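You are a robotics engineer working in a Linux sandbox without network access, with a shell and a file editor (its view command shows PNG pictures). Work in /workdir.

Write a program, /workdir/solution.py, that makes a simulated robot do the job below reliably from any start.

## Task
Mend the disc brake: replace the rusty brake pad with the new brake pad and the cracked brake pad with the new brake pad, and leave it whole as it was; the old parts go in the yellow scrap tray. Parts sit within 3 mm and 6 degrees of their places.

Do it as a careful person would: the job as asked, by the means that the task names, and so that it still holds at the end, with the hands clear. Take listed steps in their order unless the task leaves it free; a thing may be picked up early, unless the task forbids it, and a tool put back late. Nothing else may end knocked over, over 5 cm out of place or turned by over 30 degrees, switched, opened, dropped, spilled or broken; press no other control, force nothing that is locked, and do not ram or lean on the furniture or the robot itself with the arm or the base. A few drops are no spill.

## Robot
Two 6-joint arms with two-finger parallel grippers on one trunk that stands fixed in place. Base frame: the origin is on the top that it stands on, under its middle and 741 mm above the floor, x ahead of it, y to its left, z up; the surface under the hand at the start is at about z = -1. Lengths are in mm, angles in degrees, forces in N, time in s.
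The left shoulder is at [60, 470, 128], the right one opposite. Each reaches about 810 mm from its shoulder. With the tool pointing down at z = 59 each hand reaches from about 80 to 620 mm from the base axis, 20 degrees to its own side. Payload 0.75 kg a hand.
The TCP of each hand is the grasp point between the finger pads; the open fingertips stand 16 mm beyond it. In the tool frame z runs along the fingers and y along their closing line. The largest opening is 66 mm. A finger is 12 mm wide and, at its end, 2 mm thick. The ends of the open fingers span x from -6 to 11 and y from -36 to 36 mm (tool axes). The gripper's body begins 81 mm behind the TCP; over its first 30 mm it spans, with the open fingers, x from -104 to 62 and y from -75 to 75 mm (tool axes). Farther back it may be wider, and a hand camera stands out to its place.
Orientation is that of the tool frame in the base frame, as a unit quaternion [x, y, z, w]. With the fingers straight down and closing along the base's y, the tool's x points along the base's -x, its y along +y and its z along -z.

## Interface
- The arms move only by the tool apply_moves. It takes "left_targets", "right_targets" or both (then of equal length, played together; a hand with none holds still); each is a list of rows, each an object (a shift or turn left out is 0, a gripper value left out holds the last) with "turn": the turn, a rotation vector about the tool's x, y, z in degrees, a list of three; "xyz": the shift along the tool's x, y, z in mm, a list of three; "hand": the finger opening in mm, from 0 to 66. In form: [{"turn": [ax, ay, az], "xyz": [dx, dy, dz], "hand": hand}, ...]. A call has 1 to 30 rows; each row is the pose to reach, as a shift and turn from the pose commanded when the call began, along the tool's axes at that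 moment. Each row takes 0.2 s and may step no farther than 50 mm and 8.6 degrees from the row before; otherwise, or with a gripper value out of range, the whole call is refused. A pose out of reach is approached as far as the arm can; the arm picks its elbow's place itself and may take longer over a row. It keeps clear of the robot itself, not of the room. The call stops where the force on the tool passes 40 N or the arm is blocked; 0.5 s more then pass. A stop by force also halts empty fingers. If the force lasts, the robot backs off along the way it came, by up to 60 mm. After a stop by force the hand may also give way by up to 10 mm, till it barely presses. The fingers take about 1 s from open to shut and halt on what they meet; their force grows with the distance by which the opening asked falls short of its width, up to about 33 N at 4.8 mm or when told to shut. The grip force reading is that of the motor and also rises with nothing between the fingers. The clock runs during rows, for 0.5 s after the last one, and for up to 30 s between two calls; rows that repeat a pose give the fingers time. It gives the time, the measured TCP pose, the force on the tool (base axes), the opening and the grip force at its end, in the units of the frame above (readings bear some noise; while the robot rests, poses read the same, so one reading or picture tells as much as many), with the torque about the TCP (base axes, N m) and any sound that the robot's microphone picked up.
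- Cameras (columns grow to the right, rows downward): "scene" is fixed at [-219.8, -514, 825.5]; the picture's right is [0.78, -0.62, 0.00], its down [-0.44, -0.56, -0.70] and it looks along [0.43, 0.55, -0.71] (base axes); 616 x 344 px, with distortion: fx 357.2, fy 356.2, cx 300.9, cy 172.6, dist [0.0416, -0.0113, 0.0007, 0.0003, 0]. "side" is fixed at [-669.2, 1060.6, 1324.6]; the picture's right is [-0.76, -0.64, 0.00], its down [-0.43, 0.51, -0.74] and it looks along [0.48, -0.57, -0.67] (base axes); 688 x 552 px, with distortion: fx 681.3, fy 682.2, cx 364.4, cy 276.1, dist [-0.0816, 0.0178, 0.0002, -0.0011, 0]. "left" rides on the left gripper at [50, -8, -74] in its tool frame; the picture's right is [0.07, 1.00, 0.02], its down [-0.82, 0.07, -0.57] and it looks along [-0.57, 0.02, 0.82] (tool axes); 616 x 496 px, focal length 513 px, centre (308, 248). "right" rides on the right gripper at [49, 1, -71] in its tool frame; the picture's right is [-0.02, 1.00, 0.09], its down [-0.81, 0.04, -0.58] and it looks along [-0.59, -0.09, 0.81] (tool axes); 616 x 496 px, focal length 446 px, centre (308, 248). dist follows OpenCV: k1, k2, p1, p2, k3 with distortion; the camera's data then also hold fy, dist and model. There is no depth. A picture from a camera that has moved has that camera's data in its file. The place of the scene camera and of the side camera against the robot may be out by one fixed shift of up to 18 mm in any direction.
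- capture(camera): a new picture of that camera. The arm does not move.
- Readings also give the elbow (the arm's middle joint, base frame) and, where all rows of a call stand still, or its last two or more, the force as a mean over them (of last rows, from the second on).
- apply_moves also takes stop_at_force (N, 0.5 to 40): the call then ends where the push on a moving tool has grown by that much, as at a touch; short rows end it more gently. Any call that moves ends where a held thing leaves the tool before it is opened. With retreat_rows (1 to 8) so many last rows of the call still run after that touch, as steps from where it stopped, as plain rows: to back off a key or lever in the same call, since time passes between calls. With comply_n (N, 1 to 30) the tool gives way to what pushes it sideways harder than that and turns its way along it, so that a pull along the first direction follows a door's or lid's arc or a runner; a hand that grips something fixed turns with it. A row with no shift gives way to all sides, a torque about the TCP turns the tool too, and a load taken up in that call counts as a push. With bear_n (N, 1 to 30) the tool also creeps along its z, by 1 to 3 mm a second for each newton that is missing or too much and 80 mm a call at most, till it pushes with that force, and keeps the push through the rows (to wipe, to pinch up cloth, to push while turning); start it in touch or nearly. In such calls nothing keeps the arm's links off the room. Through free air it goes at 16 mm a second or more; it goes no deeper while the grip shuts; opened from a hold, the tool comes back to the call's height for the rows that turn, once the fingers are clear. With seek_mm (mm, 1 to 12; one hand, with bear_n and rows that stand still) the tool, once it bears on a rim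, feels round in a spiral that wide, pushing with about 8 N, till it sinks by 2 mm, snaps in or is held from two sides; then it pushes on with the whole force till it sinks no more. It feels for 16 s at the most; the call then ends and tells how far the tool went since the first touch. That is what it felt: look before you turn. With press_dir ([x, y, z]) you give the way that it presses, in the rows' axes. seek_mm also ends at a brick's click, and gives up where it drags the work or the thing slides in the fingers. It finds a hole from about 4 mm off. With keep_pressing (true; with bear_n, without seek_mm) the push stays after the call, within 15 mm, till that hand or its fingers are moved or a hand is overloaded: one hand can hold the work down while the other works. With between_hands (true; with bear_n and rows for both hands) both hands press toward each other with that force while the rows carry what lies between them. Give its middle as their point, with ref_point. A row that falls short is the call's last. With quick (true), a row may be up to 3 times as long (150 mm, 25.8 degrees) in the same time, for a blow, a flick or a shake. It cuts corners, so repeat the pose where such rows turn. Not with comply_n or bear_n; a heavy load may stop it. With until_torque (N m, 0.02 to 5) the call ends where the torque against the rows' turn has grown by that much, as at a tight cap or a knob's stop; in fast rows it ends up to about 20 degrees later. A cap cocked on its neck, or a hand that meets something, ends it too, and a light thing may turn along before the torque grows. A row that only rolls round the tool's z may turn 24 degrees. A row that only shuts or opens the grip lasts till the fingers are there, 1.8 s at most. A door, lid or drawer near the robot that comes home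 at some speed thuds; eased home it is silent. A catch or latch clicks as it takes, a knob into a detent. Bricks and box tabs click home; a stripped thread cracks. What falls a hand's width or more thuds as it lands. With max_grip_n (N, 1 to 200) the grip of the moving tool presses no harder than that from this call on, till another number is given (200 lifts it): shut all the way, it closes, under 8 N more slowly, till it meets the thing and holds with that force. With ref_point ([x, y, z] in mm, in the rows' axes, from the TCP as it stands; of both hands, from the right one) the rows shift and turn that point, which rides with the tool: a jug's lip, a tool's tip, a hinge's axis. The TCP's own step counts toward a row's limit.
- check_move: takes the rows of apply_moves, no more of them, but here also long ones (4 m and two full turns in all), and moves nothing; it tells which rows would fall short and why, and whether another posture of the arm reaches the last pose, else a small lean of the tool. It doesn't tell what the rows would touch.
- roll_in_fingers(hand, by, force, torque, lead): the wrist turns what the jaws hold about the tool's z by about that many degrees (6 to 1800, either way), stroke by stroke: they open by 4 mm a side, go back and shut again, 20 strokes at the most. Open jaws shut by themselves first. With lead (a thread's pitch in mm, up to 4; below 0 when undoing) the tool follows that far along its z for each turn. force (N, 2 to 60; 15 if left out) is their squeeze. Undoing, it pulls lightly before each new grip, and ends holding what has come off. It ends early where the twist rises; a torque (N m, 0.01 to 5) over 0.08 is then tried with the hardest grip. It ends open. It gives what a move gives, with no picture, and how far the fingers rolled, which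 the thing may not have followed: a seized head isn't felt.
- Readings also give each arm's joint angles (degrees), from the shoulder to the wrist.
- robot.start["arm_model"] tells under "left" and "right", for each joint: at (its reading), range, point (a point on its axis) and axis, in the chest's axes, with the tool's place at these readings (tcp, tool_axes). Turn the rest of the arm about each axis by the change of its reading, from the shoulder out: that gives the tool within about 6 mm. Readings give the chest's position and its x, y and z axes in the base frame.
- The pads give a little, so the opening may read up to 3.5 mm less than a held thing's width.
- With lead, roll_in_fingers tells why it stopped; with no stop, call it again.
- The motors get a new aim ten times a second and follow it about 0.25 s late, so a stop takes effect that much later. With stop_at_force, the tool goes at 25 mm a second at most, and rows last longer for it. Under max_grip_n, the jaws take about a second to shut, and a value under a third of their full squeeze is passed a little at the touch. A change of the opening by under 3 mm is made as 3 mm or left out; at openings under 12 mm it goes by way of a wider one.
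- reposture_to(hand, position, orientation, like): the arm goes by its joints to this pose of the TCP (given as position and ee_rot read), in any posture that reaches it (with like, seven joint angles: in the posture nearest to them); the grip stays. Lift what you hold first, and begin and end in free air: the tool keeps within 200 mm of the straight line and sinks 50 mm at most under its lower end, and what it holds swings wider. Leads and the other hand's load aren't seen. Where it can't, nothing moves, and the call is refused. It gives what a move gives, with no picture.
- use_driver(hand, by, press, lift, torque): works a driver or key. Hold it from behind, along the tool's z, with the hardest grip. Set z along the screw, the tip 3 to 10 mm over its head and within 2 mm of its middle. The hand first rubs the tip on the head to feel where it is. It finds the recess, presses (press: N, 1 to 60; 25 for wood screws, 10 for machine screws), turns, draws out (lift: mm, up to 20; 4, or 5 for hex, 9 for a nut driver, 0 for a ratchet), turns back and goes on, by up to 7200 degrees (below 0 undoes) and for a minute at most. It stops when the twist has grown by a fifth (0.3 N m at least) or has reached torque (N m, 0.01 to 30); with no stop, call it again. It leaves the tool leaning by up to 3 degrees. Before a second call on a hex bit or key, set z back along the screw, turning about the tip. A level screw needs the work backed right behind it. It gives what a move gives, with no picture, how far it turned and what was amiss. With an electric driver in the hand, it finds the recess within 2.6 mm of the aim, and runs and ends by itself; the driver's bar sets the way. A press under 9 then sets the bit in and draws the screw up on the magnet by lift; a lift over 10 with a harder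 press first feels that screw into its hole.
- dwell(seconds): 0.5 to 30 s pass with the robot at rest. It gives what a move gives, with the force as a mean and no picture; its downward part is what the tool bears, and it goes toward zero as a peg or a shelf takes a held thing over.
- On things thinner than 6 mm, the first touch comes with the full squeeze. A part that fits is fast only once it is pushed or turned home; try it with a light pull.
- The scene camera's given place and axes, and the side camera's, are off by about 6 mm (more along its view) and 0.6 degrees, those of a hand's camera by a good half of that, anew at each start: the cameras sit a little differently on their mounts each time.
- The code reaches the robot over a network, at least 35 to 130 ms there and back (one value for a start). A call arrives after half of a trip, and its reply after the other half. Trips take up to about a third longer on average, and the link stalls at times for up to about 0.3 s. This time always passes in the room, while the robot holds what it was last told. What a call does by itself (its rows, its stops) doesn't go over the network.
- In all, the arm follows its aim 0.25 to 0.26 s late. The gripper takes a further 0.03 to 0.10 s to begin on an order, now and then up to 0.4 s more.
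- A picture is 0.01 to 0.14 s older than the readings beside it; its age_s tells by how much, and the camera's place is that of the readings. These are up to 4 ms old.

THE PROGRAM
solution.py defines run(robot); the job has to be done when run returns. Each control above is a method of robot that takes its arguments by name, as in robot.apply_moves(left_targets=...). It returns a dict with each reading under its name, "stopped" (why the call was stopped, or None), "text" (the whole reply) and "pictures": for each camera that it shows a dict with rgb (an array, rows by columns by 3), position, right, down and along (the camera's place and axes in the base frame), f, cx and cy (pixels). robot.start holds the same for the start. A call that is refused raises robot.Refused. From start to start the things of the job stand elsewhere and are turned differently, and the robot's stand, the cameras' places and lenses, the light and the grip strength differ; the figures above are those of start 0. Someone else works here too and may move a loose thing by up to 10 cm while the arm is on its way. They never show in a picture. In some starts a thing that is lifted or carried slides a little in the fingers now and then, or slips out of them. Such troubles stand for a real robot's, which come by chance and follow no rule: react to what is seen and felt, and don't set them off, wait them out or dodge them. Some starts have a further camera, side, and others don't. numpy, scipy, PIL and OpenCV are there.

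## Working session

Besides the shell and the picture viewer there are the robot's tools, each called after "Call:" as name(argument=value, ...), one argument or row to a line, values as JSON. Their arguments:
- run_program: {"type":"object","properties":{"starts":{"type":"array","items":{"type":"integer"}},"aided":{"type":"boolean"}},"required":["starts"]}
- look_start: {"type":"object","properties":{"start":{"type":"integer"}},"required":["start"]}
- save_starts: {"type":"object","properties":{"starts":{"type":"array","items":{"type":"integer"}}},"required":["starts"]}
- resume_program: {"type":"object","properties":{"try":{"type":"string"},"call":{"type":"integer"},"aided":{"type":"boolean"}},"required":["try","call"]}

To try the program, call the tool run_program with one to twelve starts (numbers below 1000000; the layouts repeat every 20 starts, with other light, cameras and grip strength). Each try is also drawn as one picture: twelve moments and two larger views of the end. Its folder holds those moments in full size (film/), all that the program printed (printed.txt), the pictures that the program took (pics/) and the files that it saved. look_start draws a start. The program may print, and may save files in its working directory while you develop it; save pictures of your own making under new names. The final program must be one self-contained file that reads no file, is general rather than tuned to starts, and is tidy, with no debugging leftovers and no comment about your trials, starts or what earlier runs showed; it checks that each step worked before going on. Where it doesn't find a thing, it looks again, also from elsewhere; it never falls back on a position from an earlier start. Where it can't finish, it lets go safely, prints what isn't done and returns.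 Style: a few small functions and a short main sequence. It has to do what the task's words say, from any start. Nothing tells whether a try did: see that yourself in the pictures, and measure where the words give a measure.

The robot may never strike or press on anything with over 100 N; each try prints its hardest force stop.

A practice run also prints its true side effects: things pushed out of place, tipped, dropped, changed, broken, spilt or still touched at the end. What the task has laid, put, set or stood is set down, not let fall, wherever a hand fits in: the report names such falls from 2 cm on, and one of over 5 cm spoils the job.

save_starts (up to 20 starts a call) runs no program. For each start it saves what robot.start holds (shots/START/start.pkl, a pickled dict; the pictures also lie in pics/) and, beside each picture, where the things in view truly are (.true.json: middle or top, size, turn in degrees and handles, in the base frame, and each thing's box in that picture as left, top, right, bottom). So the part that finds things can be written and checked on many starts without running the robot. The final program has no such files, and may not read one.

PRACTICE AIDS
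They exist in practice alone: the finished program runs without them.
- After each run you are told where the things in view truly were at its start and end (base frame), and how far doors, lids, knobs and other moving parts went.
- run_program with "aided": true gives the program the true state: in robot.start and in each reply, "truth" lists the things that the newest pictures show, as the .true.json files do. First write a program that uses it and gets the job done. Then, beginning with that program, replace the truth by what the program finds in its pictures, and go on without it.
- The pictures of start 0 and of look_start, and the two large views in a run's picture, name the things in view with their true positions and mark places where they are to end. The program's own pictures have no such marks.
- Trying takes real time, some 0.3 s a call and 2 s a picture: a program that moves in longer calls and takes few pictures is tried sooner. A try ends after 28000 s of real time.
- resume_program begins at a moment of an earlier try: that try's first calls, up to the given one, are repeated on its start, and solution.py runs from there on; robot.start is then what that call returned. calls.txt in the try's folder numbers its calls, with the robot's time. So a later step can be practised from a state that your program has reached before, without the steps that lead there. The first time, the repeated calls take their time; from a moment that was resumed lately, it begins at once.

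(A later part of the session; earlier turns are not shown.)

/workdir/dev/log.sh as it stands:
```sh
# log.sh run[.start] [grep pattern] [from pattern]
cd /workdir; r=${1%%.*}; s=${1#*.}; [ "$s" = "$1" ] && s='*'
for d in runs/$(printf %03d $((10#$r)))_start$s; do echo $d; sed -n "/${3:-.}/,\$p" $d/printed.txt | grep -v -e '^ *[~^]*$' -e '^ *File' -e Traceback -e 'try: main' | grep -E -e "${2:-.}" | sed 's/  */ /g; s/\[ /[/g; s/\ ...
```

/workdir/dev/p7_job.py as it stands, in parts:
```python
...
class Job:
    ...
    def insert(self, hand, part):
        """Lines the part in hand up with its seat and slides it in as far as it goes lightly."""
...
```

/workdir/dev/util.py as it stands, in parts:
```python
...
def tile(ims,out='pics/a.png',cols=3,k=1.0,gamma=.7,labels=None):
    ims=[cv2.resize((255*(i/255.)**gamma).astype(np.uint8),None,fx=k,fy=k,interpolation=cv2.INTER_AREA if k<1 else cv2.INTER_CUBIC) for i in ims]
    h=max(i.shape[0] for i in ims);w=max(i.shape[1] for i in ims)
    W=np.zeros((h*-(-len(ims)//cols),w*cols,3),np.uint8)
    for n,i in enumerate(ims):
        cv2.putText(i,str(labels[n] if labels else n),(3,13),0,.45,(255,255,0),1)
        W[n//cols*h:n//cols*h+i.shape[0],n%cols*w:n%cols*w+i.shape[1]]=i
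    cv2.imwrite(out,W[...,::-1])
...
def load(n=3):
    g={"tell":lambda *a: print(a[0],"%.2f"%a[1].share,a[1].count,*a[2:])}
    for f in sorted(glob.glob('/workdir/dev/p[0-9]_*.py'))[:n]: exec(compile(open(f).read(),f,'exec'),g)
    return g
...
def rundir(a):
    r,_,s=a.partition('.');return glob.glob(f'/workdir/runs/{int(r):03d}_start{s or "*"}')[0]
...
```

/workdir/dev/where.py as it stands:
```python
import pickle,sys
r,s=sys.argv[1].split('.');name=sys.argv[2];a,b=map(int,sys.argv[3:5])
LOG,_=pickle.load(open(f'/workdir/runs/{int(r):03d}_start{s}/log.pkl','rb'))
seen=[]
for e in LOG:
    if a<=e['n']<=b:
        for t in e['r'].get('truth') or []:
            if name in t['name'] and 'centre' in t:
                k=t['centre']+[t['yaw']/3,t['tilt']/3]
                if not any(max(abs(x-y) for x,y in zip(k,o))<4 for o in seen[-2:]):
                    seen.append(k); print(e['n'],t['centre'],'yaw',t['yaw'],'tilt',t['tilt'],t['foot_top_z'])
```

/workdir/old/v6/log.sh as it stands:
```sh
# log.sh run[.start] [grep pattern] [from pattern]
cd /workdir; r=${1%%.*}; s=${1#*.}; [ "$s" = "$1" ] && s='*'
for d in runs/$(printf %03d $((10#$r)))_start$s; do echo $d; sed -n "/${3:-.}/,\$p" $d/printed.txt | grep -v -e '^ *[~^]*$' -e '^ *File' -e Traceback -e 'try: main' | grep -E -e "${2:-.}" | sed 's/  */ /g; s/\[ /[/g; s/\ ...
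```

```bash
cd /workdir && sed -n '/install pad cover/,$p' runs/032_start74/printed.txt | grep -v shove | sed -n '8,40p' | cut -c1-190; ls runs/032_start74/pics | tail -70 | tr '\n' ' '
```

```text
  close 140.18666643066595 0.9076009922041106 [ 413.1 -395.4    7.7]
grasp pad cover 0 0 5 off [ 1.6  4.2  1.2 -1.1  0.6  1.1] opening 44.6 45.5
  !! call 794 INJECTED pad cover [ 418. -385.  166.]
Setback: the pad cover left the fingers.
  at call 795
804 anchor [ 0.3  0.3  1.5  0.2 -0.3  0.2] share 0.76 729 
807 anchor [-1.7 -1.2 -0.2 -0.4 -0.3 -0.1] share 0.71 805 
807 inspect0 [-4.3 -2.  -3.7 11.6 -0.6 -5.5] share 0.54 571 fill 0.46 pad cover
807 inspect [-4.3 -2.  -3.7 11.6 -0.6 -5.5] share 0.54 571 fill 0.46 pad cover [-3.7  1.1 21.1 11.5 -1.1 -5.5]
810 anchor [ 0.3  0.5 -0.8 -0.   0.1 -0.2] share 0.53 1029 
grasp pad cover 0 0 5 off [ 5.3 -4.8  1.3  1.   1.1 -1.1] opening 31.7 45.5
Setback: the pad cover was missed.
  at call 823
832 anchor [1.7 1.  0.9 0.4 0.2 0. ] share 0.77 634 
835 anchor [-1.4 -1.1 -0.9 -0.5 -0.3  0. ] share 0.70 807 
835 inspect0 [ -2.1  -0.4 -18.9  14.    0.7  -1.3] share 0.47 375 fill 0.26 pad cover
844 recognise [ 16.2  -9.8   5.    1.7 -14.4  -3.9] share 0.94 297 fill 0.98 pad cover 50 22 merit 148 [ 378.7 -379.8   42.2] [ 0.2  1.  -0.1]
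844 recognise [  2.7 -23.9  10.4   4.2  -6.4  -3.4] share 0.84 210 fill 0.99 pad cover 50 22 merit 70 [ 375.7 -396.9   28.7] [ 0.1 -0.1 -1. ]
844 recognise [  8.  -30.5 -11.3 -23.4 -18.1   7. ] share 0.79 205 fill 0.99 pad cover 50 22 merit 59 [ 381.  -403.9    5.5] [-0.4 -0.2 -0.9]
844 recognise [  7.1 -13.1  -4.9   9.4   9.6   1.4] share 0.76 222 fill 0.99 pad cover 50 22 merit 58 [ 371.5 -384.7   31.5] [-0.1  1.   0.2]
846 confirm [-3.9 -4.1  0.3 -8.4 -1.1 -2.7] share 0.49 420 
846 confirm [-0.3 -0.2  0.   0.1  0.1  0.4] share 0.44 314 fill 0.67 0 [ 374.6 -383.6   42.6] [0.3 1.  0. ]
848 confirm [ -4.5  -1.2   5.8 -10.3  -5.9  -1.5] share 0.42 525 
848 confirm [ 1.4  2.4  0.1 -1.1 -1.6 -0.3] share 0.34 428 fill 0.80 0 [ 371.2 -398.1   35.2] [ 0.2  0.  -1. ]
850 confirm [ 0.   3.1  4.1 -5.2  2.3 -0.7] share 0.52 536 
850 confirm [ 2.8  0.7  0.2  0.1  0.5 -0.6] share 0.40 362 fill 0.85 0 [ 381.  -400.9    9.4] [-0.4 -0.3 -0.8]
852 confirm [ 4.7 -0.2 -9.4 -3.6 -5.6 -3.7] share 0.48 613 
852 confirm [-0.2 -0.4 -0.1  0.6 -0.   0.4] share 0.37 380 fill 0.83 0 [ 375.9 -384.7   22.3] [-0.1  1.   0.1]
854 recognise [-35.9  23.6   0.7  -1.5   0.7  17.2] share 0.98 243 fill 0.67 pad cover 40 0 merit 85 [244.8  13.   15.8] [ 1. -0.  0.]
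854 recognise [-36.2   4.9   1.9  -9.3  -0.3  12.7] share 0.86 288 fill 0.51 pad cover 50 22 merit 47 [245.  -14.1  39. ] [ 0.2  1.  -0. ]
856 confirm [  8.5   0.3 -15.    0.3   3.4   0.5] share 0.81 396 
856 confirm [ 1.1 -0.1 -0.  -0.1  2.5 -0.4] share 0.90 215 fill 0.33 0 [253.4  13.3   0.8] [ 1.  -0.   0.1]
858 confirm [12.  -0.9 -5.4 -3.3  6.3 -0.3] share 0.57 484 
827_right.json 827_right.png 829_right.json 829_right.png 834_right.json 834_right.png 862_left.json 862_left.png 865_left.json 865_left.png 868_right.json 868_right.png 891_left.json 891_left.png 894_left.json 894_left.png 897_right.json 897_right.png 899_right.json 899_right.png 902_right.json 902_right.png 904_right.json 904_right.png 906_right.json 906_right.png 908_right.json 908_right.png 910_right.json 910_right.png 912_right.json 912_right.png 914_right.json 914_right.png 917_right.json 917_right.png 919_right.json 919_right.png 928_left.json 928_left.png 931_left.json 931_left.png 934_left.json 934_left.png 960_left.json 960_left.png 963_left.json 963_left.png 967_left.json 967_left.png 969_left.json 969_left.png 971_left.json 971_left.png 974_left.json 974_left.png 976_left.json 976_left.png 978_left.json 978_left.png 980_left.json 980_left.png 982_left.json 982_left.png 992_left.json 992_left.png 995_left.json 995_left.png 998_right.json 998_right.png 
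```

```bash
cd /workdir && cat dev/fits.py; python3 dev/fits.py 32.74 3 0.7 807 844 846
```

```text
import sys;sys.path.insert(0,'dev')
from util import *
# fits.py run cols scale [what or picture numbers...]   (scale>1.4: crops round the fit)
d=rundir(sys.argv[1]);k=float(sys.argv[3]);sel=sys.argv[4:]
L,F=pickle.load(open(d+'/log.pkl','rb'));ims=[];lab=[]
files=dict(zip([e['n'] for e in L if e['name']=='capture'],sorted((f for f in glob.glob(d+'/pics/*.png') if '/000_' not in f),key=lambda f:int(f.split('/')[-1].split('_')[0]))))
for f in F:
    if not f['n'] or (sel and f['what'] not in sel and str(f['n']) not in sel):continue
    im=cv2.imread(files[f['n']])[...,::-1]
    im=cv2.resize(im,None,fx=k,fy=k,interpolation=cv2.INTER_AREA if k<1 else cv2.INTER_CUBIC).copy()
    px=(f['px']+.5)*k-.5
    for u,v in px: cv2.circle(im,(int(round(u)),int(round(v))),0,(0,255,0),-1)
    if k>1.4 and len(px):
        c=np.clip(px.mean(0),200,np.array(im.shape[1::-1])-200).astype(int);im=im[c[1]-200:c[1]+200,c[0]-200:c[0]+200]
    ims.append(im);lab.append(f"{f['n']} {f['what']} {f['share']:.2f}")
tile(ims,cols=int(sys.argv[2]),labels=lab)
```

View /workdir/pics/a.png

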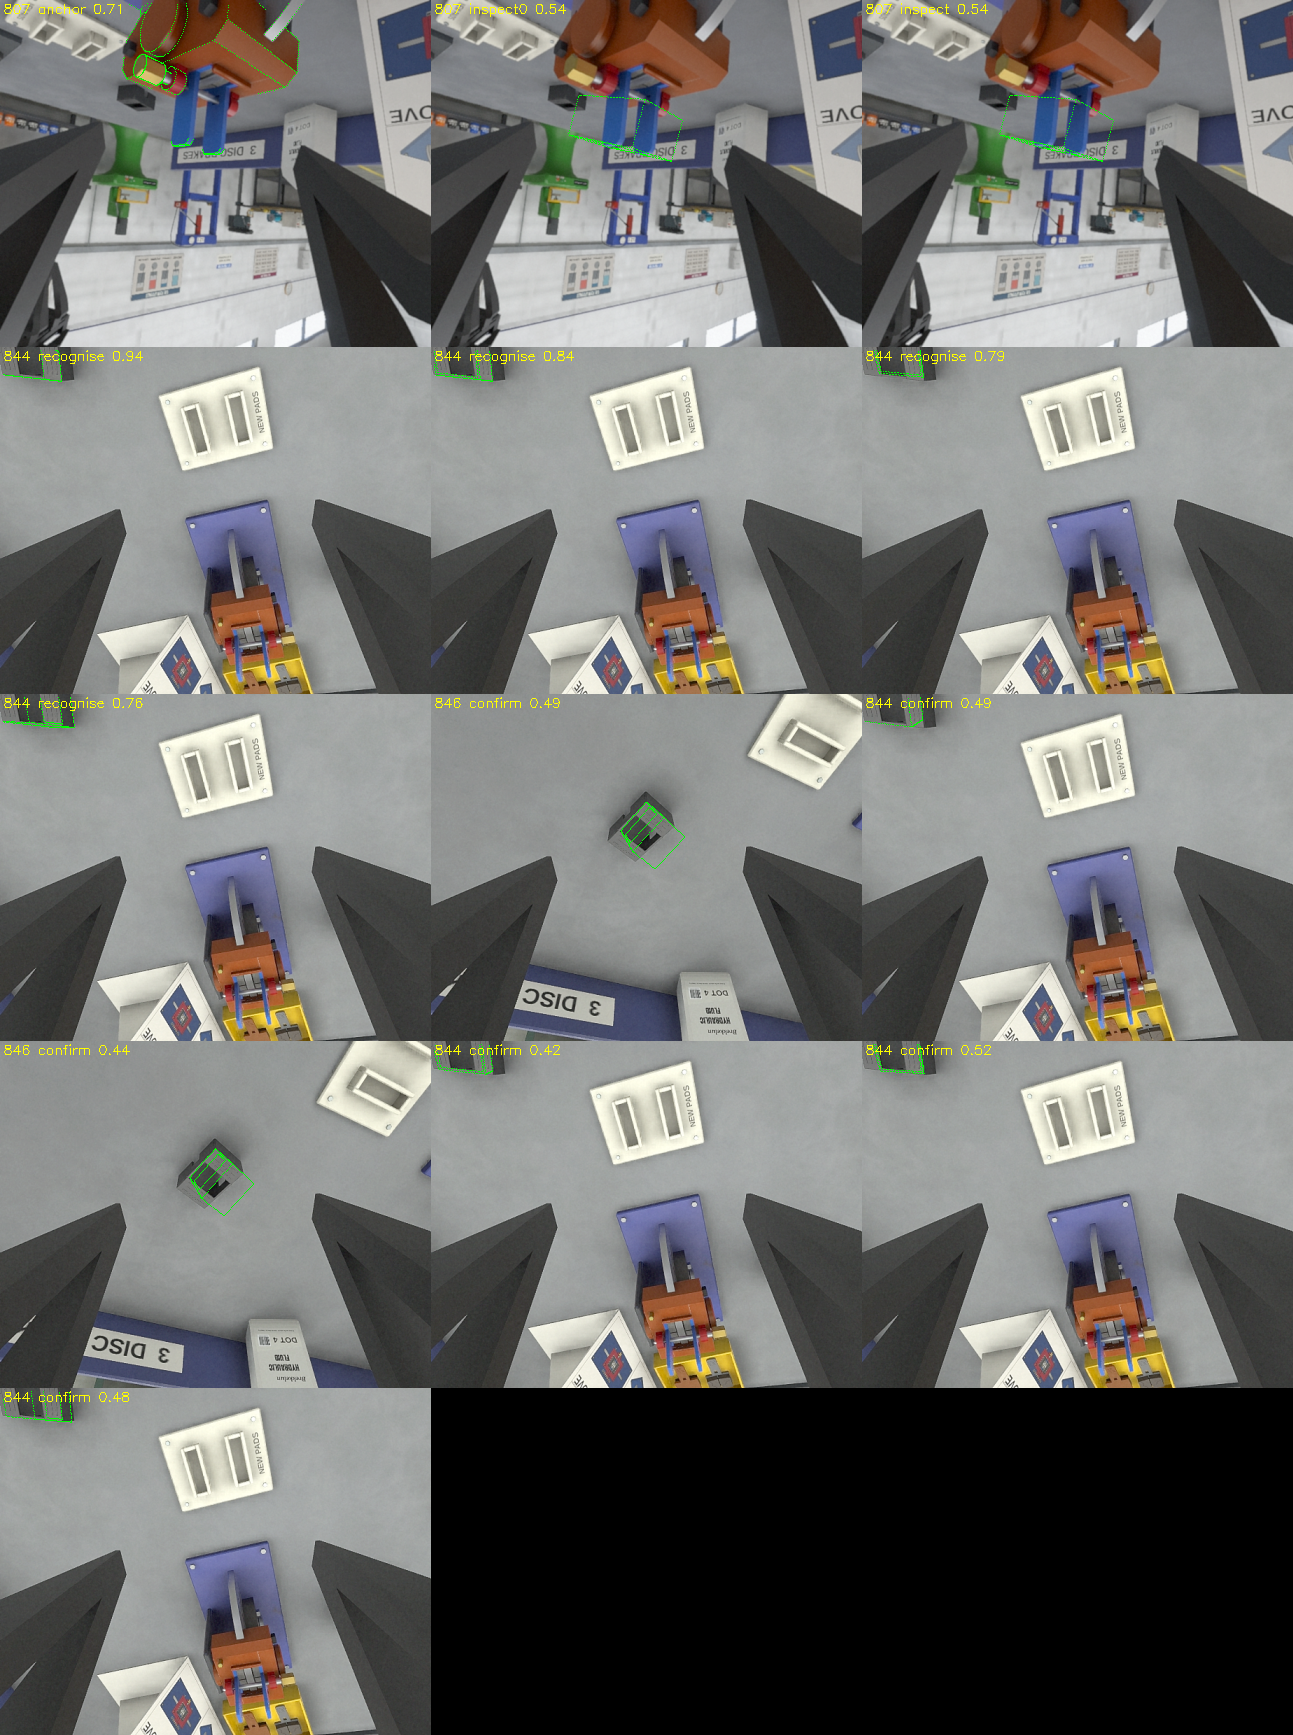

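```bash
cd /workdir && sed -n '/install new front/,$p' runs/032_start76/printed.txt | grep -v -e shove -e anchor | sed -n '6,24p' | cut -c1-190; bash dev/log.sh 32.77 'Setback|confirm.*fill|close|inspect ' 'INJ' | head -8 | cut -c1-200; bash dev/log.sh 32.78 'grasp|Setback|confirm.*fill|!!|inspect ' 'install new front' | cut -c1-150 | head -50;  bash dev/log.sh 32.79 'grasp|Setback|confirm.*fill|!!|inspect|shove' 'INJ' | cut -c1-170 | head -24; python3 dev/where.py 32.79 cracked 213 700 | head
```

```text
542 confirm [-6.9 -9.4  7.9 -3.1  0.9  0.3] share 0.55 839 
542 confirm [-11.3  -6.3   1.8   3.3   9.2   1.6] share 0.61 792 
542 confirm [ 0.1 -0.1  0.2 -0.3 -0.3  0. ] share 0.70 471 fill 0.93 112 [ 199.6 -246.    39.5] [-0.1  0.1  1. ]
  sunk 8.0
544 look_closer [-4.8 -5.2 -0.   0.8 -0.5  3.1] share 0.39 140 
  close 0.0 0.6187248995983936 [ 198.8 -253.9   47.6]
Setback: the new front pad has moved.
  at call 544
555 inspect0 [-3.1  3.6 10.3 -1.5 -4.3 -2.5] share 0.25 686 fill 0.11 new front pad
555 inspect [  5.8  -3.4  -4.3   2.1 -11.3   6. ] share 0.84 436 fill 0.82 new front pad [34.8  0.9  0.4 -0.4 -0.4  0.6]
Setback: the new front pad is out of reach.
  at call 558
569 inspect0 [-1.8  0.8  5.2 -2.5 -6.5  1.4] share 0.24 579 fill 0.07 new front pad
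569 inspect [ 0.9  3.9 -2.   0.  -5.4 11.6] share 0.83 442 fill 0.67 new front pad [34.9  0.8  0.4 -0.6 -0.5  0.7]
Setback: the new front pad is out of reach.
  at call 572
583 inspect0 [-2.7  1.9  3.6 -0.5 -5.8 -0.1] share 0.24 492 fill 0.06 new front pad
583 inspect [ 2.9 -0.  -1.9  0.1 -5.3 11.6] share 0.84 442 fill 0.67 new front pad [34.8  0.9  0.4 -0.5 -0.4  0.7]
Setback: the new front pad is out of reach.
runs/032_start77
Setback: the cracked pad left the fingers.
333 confirm [-0.1 0.7 -0 0.6 -1 -0.4] share 0.11 656 fill 0.98 0 [351.7 39.5 193] [-0.4 0.3 0.8]
337 confirm [2.4 -0.6 0.2 -0.1 -0.5 0.2] share 0.41 218 fill 0.57 0 [347.1 47.6 199.4] [-0.4 0.5 0.8]
341 confirm [-1.7 -0.9 0.1 -0.2 0.7 -1.3] share 0.10 641 fill 0.98 0 [252.3 52.3 60.1] [0.3 0.2 0.9]
343 confirm [-0.7 0.3 -0 0.1 -2.1 -0.6] share 0.50 533 fill 0.36 0 [251.4 -23.5 39.9] [-0.4 -0.3 0.9]
345 confirm [-1.6 -0.1 -0.1 1.1 -2.6 -1.7] share 0.41 403 fill 0.43 0 [254.7 -47.8 34.8] [-0.4 -0.2 0.9]
349 confirm [0.1 0.5 -0 0.5 0.9 -0.3] share 0.47 481 fill 0.77 0 [283.1 -269.9 -3.4] [-1 -0 0.1]
runs/032_start78
 !! call 419 == install new front pad
424 confirm [-0.1 0.4 -0.2 0.3 -0.1 -0.1] share 0.70 650 fill 0.92 160 [179.1 -256 10.3] [1 -0 0.2]
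grasp new front pad 0 11 5 off [4 -1.1 1.2 0.5 0.5 0.1] opening 55.2 55.2
 !! call 443 INJECTED new front pad [168 -295 112.]
Setback: the new front pad left the fingers.
460 confirm [0.4 0.7 0.1 -1 0.8 0.7] share 0.67 650 fill 0.90 131 [175.3 -262.4 9.4] [1 -0 0.2]
grasp new front pad 0 11 5 off [2.5 -1.9 1.3 0.5 0.3 0.4] opening 55.2 55.2
493 confirm [0.2 -0.1 0.2 0 -0.2 -0.3] share 0.71 691 fill 0.76 159 [365 -323.1 0.1] [1 -0 0.]
grasp new front pad 0 7 -1 off [0.6 -0.1 -2.1 -0.1 0.1 0.3] opening 21.1 21.9
 !! beyond range [44.5 29.9 50.4 50 130.1 -106.9]
 !! beyond range [91.3 23.9 108.2 -93.3 108.7 -48.6]
 !! call 604 stopped in row 1 (right hand): the arm was blocked (hand on something outside); the comman 
 !! slack 604 [-8 -0.8 0.9 0.5 0.5 0.6]
Setback: the right arm was stopped.
 !! call 606 stopped in row 4 (right hand): the force on the tool passed its limit at 40 N (the reading 
 !! slack 606 [-6.7 -4.2 0.8 -2.6 -1 -0.3]
Setback: the right arm was stopped.
638 confirm [0.5 0.1 0.2 0.4 -0.1 -0.3] share 0.66 519 fill 0.97 124 [366.2 -327.6 -0.2] [-1 -0 -0.]
grasp new front pad 0 13 5 off [1.1 -0.6 5.1 -0.1 0.3 0.3] opening 55.2 55.2
686 confirm [0.4 -0 0.4 0.6 -0.8 -0.6] share 0.67 520 fill 0.97 126 [336.1 -457.4 -0.2] [-1 -0 -0.]
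 !! call 689 time_s: 1044.1 | left_position: [213.4, 287.8, 328.2] | left_ee_rot: [0.389, 0.918, -0.025, 0.069] | left_force: [0.8, -3.4, 2.3] | left_
 !! go left [1 2.8 3.5] 4.121752341825162
 !! call 712 time_s: 1062.0 | left_position: [213.4, 287.8, 328.2] | left_ee_rot: [0.389, 0.918, -0.025, 0.069] | left_force: [1.5, -2.9, 2.7] | left_
 !! go left [1.6 1 3] 2.840590709138666
Setback: something is in the way to the new front pad.
 !! slack 735 [-7.4 2.9 -3.2 2.8 0 -1.7]
Setback: the right arm was stopped.
747 inspect [3 -0.3 -1.7 1.2 -5 10.7] share 0.88 450 fill 0.77 new front pad [35.2 -0.2 0.2 -0 -0 -0.2]
Setback: the new front pad is out of reach.
 !! slack 766 [-0.2 -4.4 3.2 -0.9 -3.2 -0.4]
Setback: the left arm was stopped.
 !! beyond range [-67.5 32.2 10.9 1.2 132.8 -3.6]
785 inspect [3.2 -2.6 -1.7 -2.6 -5.8 4.4] share 0.85 452 fill 0.80 new front pad [35.3 -0.2 0.3 -0 -0.2 -0.2]
Setback: the new front pad is out of reach.
799 inspect [0.1 -0.3 0.6 1.4 0.9 12.8] share 0.85 452 fill 0.80 new front pad [35.3 -0.2 0.2 -0.1 -0.2 -0.2]
Setback: the new front pad is out of reach.
runs/032_start79
 !! call 245 INJECTED cracked pad [337 -2 333.]
Setback: the cracked pad left the fingers.
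 !! beyond range [-54.6 34.9 10.9 -12.1 107 27.3]
257 inspect0 [7 4.7 7.2 -0.5 -7.8 -2.5] share 0.23 662 fill 0.72 cracked pad
257 inspect [0.1 -0.6 2.4 -1.2 4.4 -1.5] share 0.77 1045 fill 0.99 cracked pad [-19.8 13.1 2.5 -11.4 -76.7 -23.6]
0.0/7.1 0.0/13.8 0.1/21.6 0.0/3.7 0.6/8.0 
grasp cracked pad 0 0 5 off [0.3 -2 0.8 0.2 -0.2 -0.6] opening 0.0 4.3
Setback: the cracked pad was missed.
289 inspect0 [5.3 1.6 5.6 -4.3 -2.3 -0.2] share 0.20 565 fill 0.85 cracked pad
294 confirm [0.5 -0 0.4 0.5 0.7 -0.4] share 0.82 458 fill 0.98 195 [304.7 22.8 135.8] [-0.9 -0.2 -0.2]
0.0/10.4 0.0/17.4 1.9/21.7 0.0/-1.0 2.0/2.2 2.0/8.3 
grasp cracked pad 0 0 5 off [-1 -3.3 0.5 0.6 -0.3 0.2] opening 0.0 4.3
Setback: the cracked pad was missed.
332 inspect0 [4.9 5 1.6 0.6 3.4 -0.9] share 0.27 476 fill 0.47 cracked pad
337 confirm [-8.1 -0.9 -0.4 0.1 1.6 -0.6] share 0.25 328 fill 0.05 0 [253.4 44.9 34] [-0.2 0 1]
339 confirm [-2.4 -1.3 -0.1 0.4 -0.5 0.2] share 0.11 406 fill 0.00 0 [249.6 -69.3 39.4] [-0.1 0.2 1]
341 confirm [0.4 3.2 -0.2 -0 -0.1 0] share 0.14 401 fill 0.00 0 [344.8 146.4 39.6] [-0.1 -0 1]
345 confirm [0.4 0.4 -0 0.4 -0.2 0] share 0.25 277 fill 0.97 0 [250.2 -64.1 31.9] [-0.1 -0 1]
347 confirm [-1.4 -3 0.1 0 -0.2 0.2] share 0.09 411 fill 0.00 0 [317.1 138 48.2] [0.1 -0.1 1]
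349 confirm [0.3 -1.3 0.1 0.4 4.2 1] share 0.40 336 fill 0.65 0 [255.2 26.9 28.9] [-0.1 -0.2 1]
353 confirm [-0.1 3.2 -0.2 0.2 -0 -0.6] share 0.30 432 fill 0.14 0 [276.8 148 43.3] [-0.1 0.2 1]
355 confirm [-0.1 -0 0 0 -0 0] share 0.00 377 fill 0.99 0 [237.6 10.8 40.9] [-0.4 -0 0.9]
359 confirm [-0.2 0.1 0 -0.1 -0.2 -0.5] share 0.16 416 fill 0.97 0 [250.7 -88.1 30.3] [-0.2 0.1 1]
213 [337.0, 2.0, 132.0] yaw 90.0 tilt 0 [86.0, 178.0]
233 [337.0, 3.0, 138.0] yaw 90.0 tilt 0 [91.0, 184.0]
234 [336.0, 2.0, 143.0] yaw 91.0 tilt 0 [96.0, 189.0]
236 [337.0, 2.0, 151.0] yaw 91.0 tilt 0 [105.0, 198.0]
237 [337.0, 3.0, 156.0] yaw 91.0 tilt 0 [110.0, 203.0]
239 [337.0, 2.0, 168.0] yaw 91.0 tilt 0 [122.0, 215.0]
240 [337.0, 3.0, 173.0] yaw 91.0 tilt 0 [127.0, 220.0]
241 [337.0, 2.0, 180.0] yaw 90.0 tilt 0 [133.0, 226.0]
243 [337.0, 3.0, 205.0] yaw 91.0 tilt 0 [159.0, 252.0]
244 [301.0, 16.0, 141.0] yaw 67.0 tilt 77 [121.0, 161.0]
```

```bash
cd /workdir && bash dev/log.sh 32.77 'Setback|confirm.*fill 0... [1-9]|close|inspect ' 'INJ' | head -12 | cut -c1-200; python3 - <<'E'
import pickle,numpy as np
LOG,_=pickle.load(open('runs/032_start78/log.pkl','rb'))
for e in LOG:
    if e['n'] in (602,603,604,605,606,689,712,735,766):
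        s='left' if e['n']==766 else 'right'
        print(e['n'],e['r'][s+'_position'],e['r'][s+'_joint angles'],e['r'][s+'_grip_width'],e['text'].split('\n')[-1][40:170])
E
sed -n '/^493 confirm.*fill/,/call 604/p' runs/032_start78/printed.txt | grep -v -e shove -e recognise | cut -c1-170; python3 dev/where.py 32.78 'new brake' 480 800 | grep -v '275, -1'| head -30
```

```text
runs/032_start77
Setback: the cracked pad left the fingers.
353 confirm [0.7 -0.5 -0.5 2.2 3.2 0.9] share 0.71 637 fill 0.99 174 [577 139.4 2.5] [1 0.1 0]
Setback: the cracked pad is out of reach.
369 confirm [0.1 0.5 -0.4 -0.1 -0.1 -0.3] share 0.77 619 fill 0.97 201 [575.8 141.9 1.7] [1 0 0.]
Setback: the cracked pad is out of reach.
385 confirm [1.7 -1.4 0.1 -0.8 0.7 -0.5] share 0.71 637 fill 0.99 204 [576.4 139.7 1.5] [1 0 0.]
Setback: the cracked pad is out of reach.
402 confirm [0.2 0.5 -0.2 0.3 -0.4 -0.4] share 0.75 619 fill 0.97 201 [576.6 142.8 1.1] [1 0 0.]
Setback: the cracked pad is out of reach.
418 confirm [1.9 -1.5 -0.2 -0.4 0.6 -0.4] share 0.73 637 fill 0.99 208 [576 140.3 2.2] [1 0 0.]
Setback: the cracked pad is out of reach.
602 [219.9, -95.3, 227.5] [89.7, 32.2, 0.0, 112.5, -112.2, 121.5, -43.6] 18.7  0.0], [0.0, 0.0, 1.0]]
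603 [218.9, -94.5, 227.6] [89.7, 32.3, 0.0, 112.7, -112.7, 121.7, -43.6] 18.7 .0, 0.0], [-0.0001, 0.0, 1.0]]
604 [219.3, -94.7, 227.4] [89.7, 32.3, 0.0, 112.7, -112.6, 121.6, -43.6] 18.7 as blocked (hand on something outside); the commanded pose is now the measured one
605 [219.2, -94.7, 227.3] [89.7, 32.3, 0.0, 112.7, -112.6, 121.6, -43.6] 18.7 
606 [221.4, -95.4, 272.8] [89.3, 26.6, 0.0, 110.4, -114.7, 120.2, -52.7] 18.7  on the tool passed its limit at 40 N (the readings are from after the stop); the commanded pose is now the measured one
689 [296.1, -472.9, 49.2] [-26.0, -20.8, 0.0, 157.5, 55.8, 37.6, 75.1] 40.1 
712 [294.8, -474.6, 43.7] [-26.5, -19.5, 0.0, 157.8, 56.9, 37.0, 73.5] 40.1 
735 [197.5, -277.1, 325.6] [59.3, -27.4, 0.0, 98.1, -5.7, 98.3, 3.8] 60.0 
766 [235.4, 63.7, 308.7] [67.6, 19.9, 0.0, 46.8, -2.1, 110.8, 3.2] 65.5 
493 confirm [ 0.2 -0.1  0.2  0.  -0.2 -0.3] share 0.71 691 fill 0.76 159 [ 365.  -323.1    0.1] [ 1. -0.  0.]
  sunk 4.2
495 look_closer [ 4.   4.4 -0.6 -1.3  2.5  0.5] share 0.58 367 
  close 40.08539153049495 0.9007384882710686 [ 369.  -321.1    3.5]
grasp new front pad 0 7 -1 off [ 0.6 -0.1 -2.1 -0.1  0.1  0.3] opening 21.1 21.9
  !! beyond range [  44.5   29.9   50.4   50.   130.1 -106.9]
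518 anchor [0.6 0.3 1.1 0.2 0.2 0.1] share 0.84 862 
520 anchor [-0.5 -0.4 -1.2 -0.2 -0.3 -0.1] share 0.76 870 
520 sight [ -0.1   0.8   5.3  -0.3 -14.7   0.9] share 0.77 986 
  sight [-14.3   1.5  60.1   1.8  14.7  -3.7] 0.77 0.91
528 anchor [0.7 0.3 0.9 0.2 0.2 0.1] share 0.85 788 
530 anchor [-0.9 -0.  -0.7 -0.2 -0.2 -0.1] share 0.79 891 
530 sight [ -8.4  -0.4 -10.6  -1.1 -15.1  -2.8] share 0.77 1026 
  sight [-12.4   1.7  58.1   0.8  15.5   3. ] 0.77 0.93
543 anchor [ 0.6 -0.1  0.4  0.2  0.3  0.1] share 0.84 738 
545 anchor [-0.2 -0.1 -0.5 -0.2 -0.2 -0.1] share 0.77 883 
545 sight [ -3.    1.   -3.8  -0.7 -13.9   5.5] share 0.25 1027 
545 sight [ -2.5   0.2  -2.    1.9 -29.2  -1.2] share 0.79 913 
  sight [-17.6   1.9  47.8   3.3  29.2   0.4] 0.79 0.92
550 anchor [0.1 0.2 0.6 0.2 0.3 0.1] share 0.84 720 
552 anchor [-0.1 -0.1 -0.5 -0.2 -0.2 -0.1] share 0.75 882 
552 sight [-6.4  1.1 -2.2 -2.4 -8.9  5.8] share 0.27 1036 
552 sight [ -3.2  -0.9   3.   -0.9 -25.   -2. ] share 0.80 901 
  sight [-17.3   1.1  43.9   0.4  25.2   1.2] 0.80 0.92
566 anchor [ 0.3 -0.1  0.5  0.1  0.2  0.1] share 0.85 678 
568 anchor [-0.7 -0.1 -0.5 -0.1 -0.2 -0.1] share 0.72 877 
568 sight [  0.5   0.9  -4.2  -5.4 -11.3   1.7] share 0.25 951 
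568 sight [ -4.4   0.3   2.8  -0.9 -26.5  -0.8] share 0.77 896 
  sight [-19.3   1.5  43.6   1.1  26.5   0.2] 0.77 0.91
577 anchor [0.4 0.2 0.7 0.1 0.3 0.1] share 0.83 713 
579 anchor [-0.4 -0.  -0.7 -0.1 -0.3 -0.1] share 0.73 866 
579 sight [ -0.9   4.7  -4.8  -3.5 -10.1   4. ] share 0.30 947 
579 sight [ -3.5  -0.7   1.7   2.4 -25.6  -1.1] share 0.74 921 
  sight [-17.5   2.3  45.2   2.6  25.5   2.9] 0.74 0.90
582 anchor [ 0.5 -0.1  1.   0.1  0.2  0.1] share 0.84 676 
584 anchor [-0.6 -0.1 -1.  -0.1 -0.2 -0.1] share 0.72 886 
584 sight [-0.1  4.9 -8.  -3.4 -6.3  2.8] share 0.27 924 
584 sight [ -4.2  -0.2  -2.    1.4 -21.9   1. ] share 0.74 882 
  sight [-19.8   3.9  43.3   3.5  21.5   1.9] 0.74 0.89
  !! beyond range [ 91.3  23.9 108.2 -93.3 108.7 -48.6]
591 anchor [ 0.7 -0.2  0.8  0.1  0.2  0.1] share 0.84 697 
593 anchor [-0.4  0.1 -0.9 -0.1 -0.2 -0.1] share 0.69 884 
593 sight [-1.1  0.4 -3.8 -5.2 -9.6  1.7] share 0.27 804 
593 sight [ -4.    1.3  -3.8  -0.9 -23.8   0.2] share 0.63 720 
  sight [-21.7   2.   44.1   4.   23.6  -1.3] 0.63 0.68
  !! call 604 stopped in row 1 (right hand): the arm was blocked (hand on something outside); the comman  
480 [275.0, -119.0, 140.0] yaw 86.0 tilt 0 [91.0, 189.0]
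480 [363.0, -321.0, 12.0] yaw 122.0 tilt 93 [3.0, 22.0]
481 [363.0, -321.0, 7.0] yaw 122.0 tilt 92 [-3.0, 16.0]
482 [275.0, -119.0, 140.0] yaw 86.0 tilt 0 [91.0, 189.0]
482 [363.0, -320.0, 2.0] yaw 122.0 tilt 92 [-8.0, 11.0]
513 [364.0, -320.0, 14.0] yaw 121.0 tilt 78 [-4.0, 32.0]
514 [275.0, -119.0, 140.0] yaw 86.0 tilt 0 [91.0, 189.0]
514 [358.0, -267.0, 247.0] yaw -158.0 tilt 25 [190.0, 304.0]
515 [238.0, -109.0, 248.0] yaw -103.0 tilt 17 [197.0, 299.0]
516 [275.0, -119.0, 140.0] yaw 86.0 tilt 0 [91.0, 189.0]
516 [237.0, -114.0, 204.0] yaw -98.0 tilt 15 [154.0, 255.0]
531 [242.0, -117.0, 200.0] yaw -93.0 tilt 20 [150.0, 250.0]
532 [275.0, -119.0, 140.0] yaw 86.0 tilt 0 [91.0, 189.0]
535 [227.0, -116.0, 171.0] yaw -93.0 tilt 29 [124.0, 218.0]
536 [234.0, -116.0, 179.0] yaw -94.0 tilt 30 [132.0, 225.0]
537 [275.0, -119.0, 140.0] yaw 86.0 tilt 0 [91.0, 189.0]
538 [236.0, -114.0, 188.0] yaw -94.0 tilt 30 [140.0, 235.0]
541 [236.0, -114.0, 193.0] yaw -95.0 tilt 30 [145.0, 241.0]
542 [275.0, -119.0, 140.0] yaw 86.0 tilt 0 [91.0, 189.0]
546 [230.0, -116.0, 181.0] yaw -92.0 tilt 20 [133.0, 230.0]
547 [235.0, -116.0, 186.0] yaw -93.0 tilt 24 [138.0, 234.0]
548 [275.0, -119.0, 140.0] yaw 86.0 tilt 0 [91.0, 189.0]
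553 [231.0, -116.0, 184.0] yaw -93.0 tilt 21 [135.0, 232.0]
555 [237.0, -116.0, 190.0] yaw -94.0 tilt 27 [142.0, 237.0]
556 [275.0, -119.0, 140.0] yaw 86.0 tilt 0 [91.0, 189.0]
556 [234.0, -114.0, 186.0] yaw -94.0 tilt 27 [138.0, 233.0]
557 [236.0, -116.0, 190.0] yaw -95.0 tilt 27 [142.0, 238.0]
558 [275.0, -119.0, 140.0] yaw 86.0 tilt 0 [91.0, 189.0]
558 [234.0, -115.0, 186.0] yaw -94.0 tilt 27 [138.0, 233.0]
561 [235.0, -114.0, 190.0] yaw -94.0 tilt 27 [142.0, 238.0]
```

```bash
cd /workdir && python3 dev/where.py 32.79 cracked 300 700 | tail -3; sed -n '/^332 inspect0/,/^337 confirm/p' runs/032_start79/printed.txt | cut -c1-180 | head -12; cat > dev/raw.py <<'E'
import sys;sys.path.insert(0,'dev')
from util import *
d=rundir(sys.argv[1]);k=float(sys.argv[3]);a,b=map(int,sys.argv[4:6])
L,F=pickle.load(open(d+'/log.pkl','rb'))
files=dict(zip([e['n'] for e in L if e['name']=='capture'],sorted((f for f in glob.glob(d+'/pics/*.png') if '/000_' not in f),key=lambda f:int(f.split('/')[-1].split('_')[0]))))
ns=[n for n in files if a<=n<=b]
tile([cv2.resize(cv2.imread(files[n])[...,::-1],None,fx=k,fy=k,interpolation=cv2.INTER_AREA).copy() for n in ns],cols=int(sys.argv[2]),labels=[str(n) for n in ns])
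E
python3 dev/raw.py 32.79 2 0.8 325 343 
```

```text
305 [304.0, 23.0, 134.0] yaw 77.0 tilt 122 [100.0, 169.0]
318 [294.0, 21.0, 141.0] yaw 78.0 tilt 151 [92.0, 190.0]
319 [287.0, 17.0, 141.0] yaw 89.0 tilt 153 [87.0, 194.0]
332 inspect0 [ 4.9  5.   1.6  0.6  3.4 -0.9] share 0.27 476 fill 0.47 cracked pad
335 recognise [64.8  6.8 -1.4  0.8 -5.  -0.3] share 0.68 380 fill 0.92 cracked pad 75 0 merit 77 [249.4  42.1  40.6] [-0.1 -0.   1. ]
335 recognise [ 63.2  -2.5  -1.2 -12.4  -3.2  14. ] share 0.60 387 fill 0.83 cracked pad 75 0 merit 46 [258.1 -70.   41.1] [ 0.1 -0.2  1. ]
335 recognise [-55.4   1.4   1.1  -3.5   2.6  -0.6] share 0.60 414 fill 0.58 cracked pad 75 0 merit 46 [344.  146.8  43.2] [-0.1  0.   1. ]
335 recognise [-7.8  1.8  1.6 -3.3 -5.5  1. ] share 0.58 273 fill 0.54 cracked pad 75 0 merit 21 [286.  147.1  43.7] [-0.1 -0.1  1. ]
335 recognise [-36.3   9.2 -25.5 -27.6  -8.1 -15.7] share 0.68 279 fill 0.87 cracked pad 50 22 merit 34 [250.6  51.9  25.5] [-0.1  0.5  0.9]
335 recognise [-21.8  -4.8 -34.7 -17.2 -11.5  -4.2] share 0.64 333 fill 0.62 cracked pad 60 22 merit 38 [283.8  20.3 153.1] [-0.1  0.3  0.9]
335 recognise [-18.6   4.  -14.4 -42.9  -6.9   5.3] share 0.61 308 fill 0.54 cracked pad 60 22 merit 27 [305.   12.5 129.5] [-0.7 -0.1 -0.7]
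337 confirm [ 4.7  2.3 -6.3 -2.9 -4.4 -0.8] share 0.32 667 
```

View /workdir/pics/a.png

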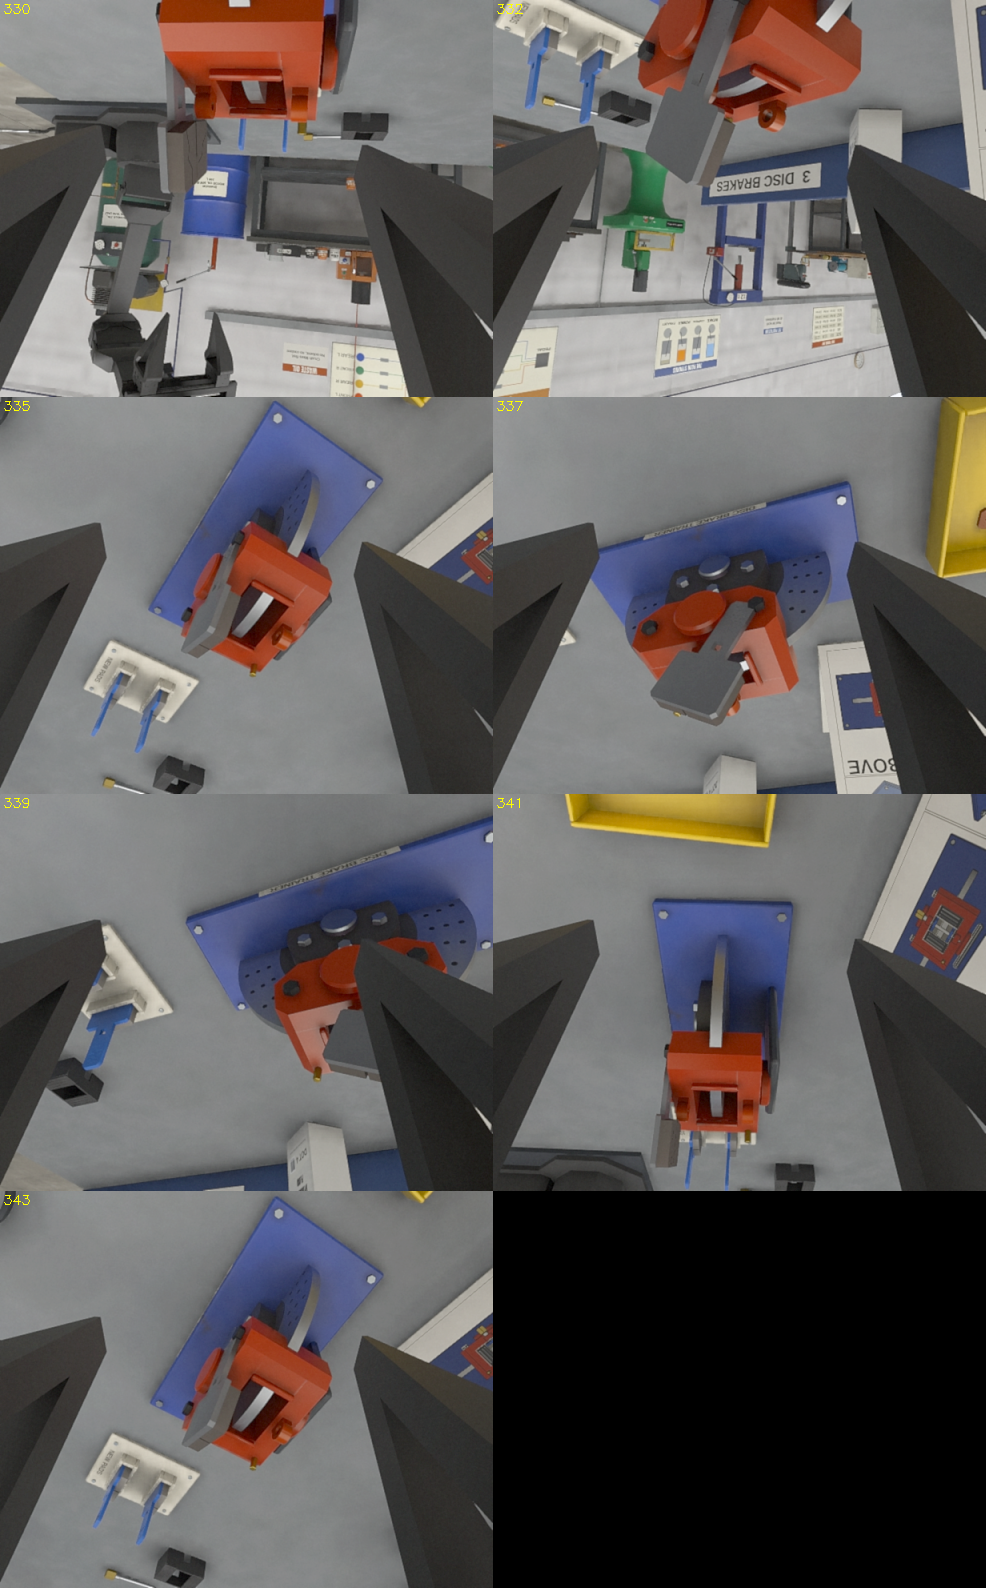

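```bash
cd /workdir && python3 dev/fits.py 32.76 4 2 540 542 544
```

```text
(no output)
```

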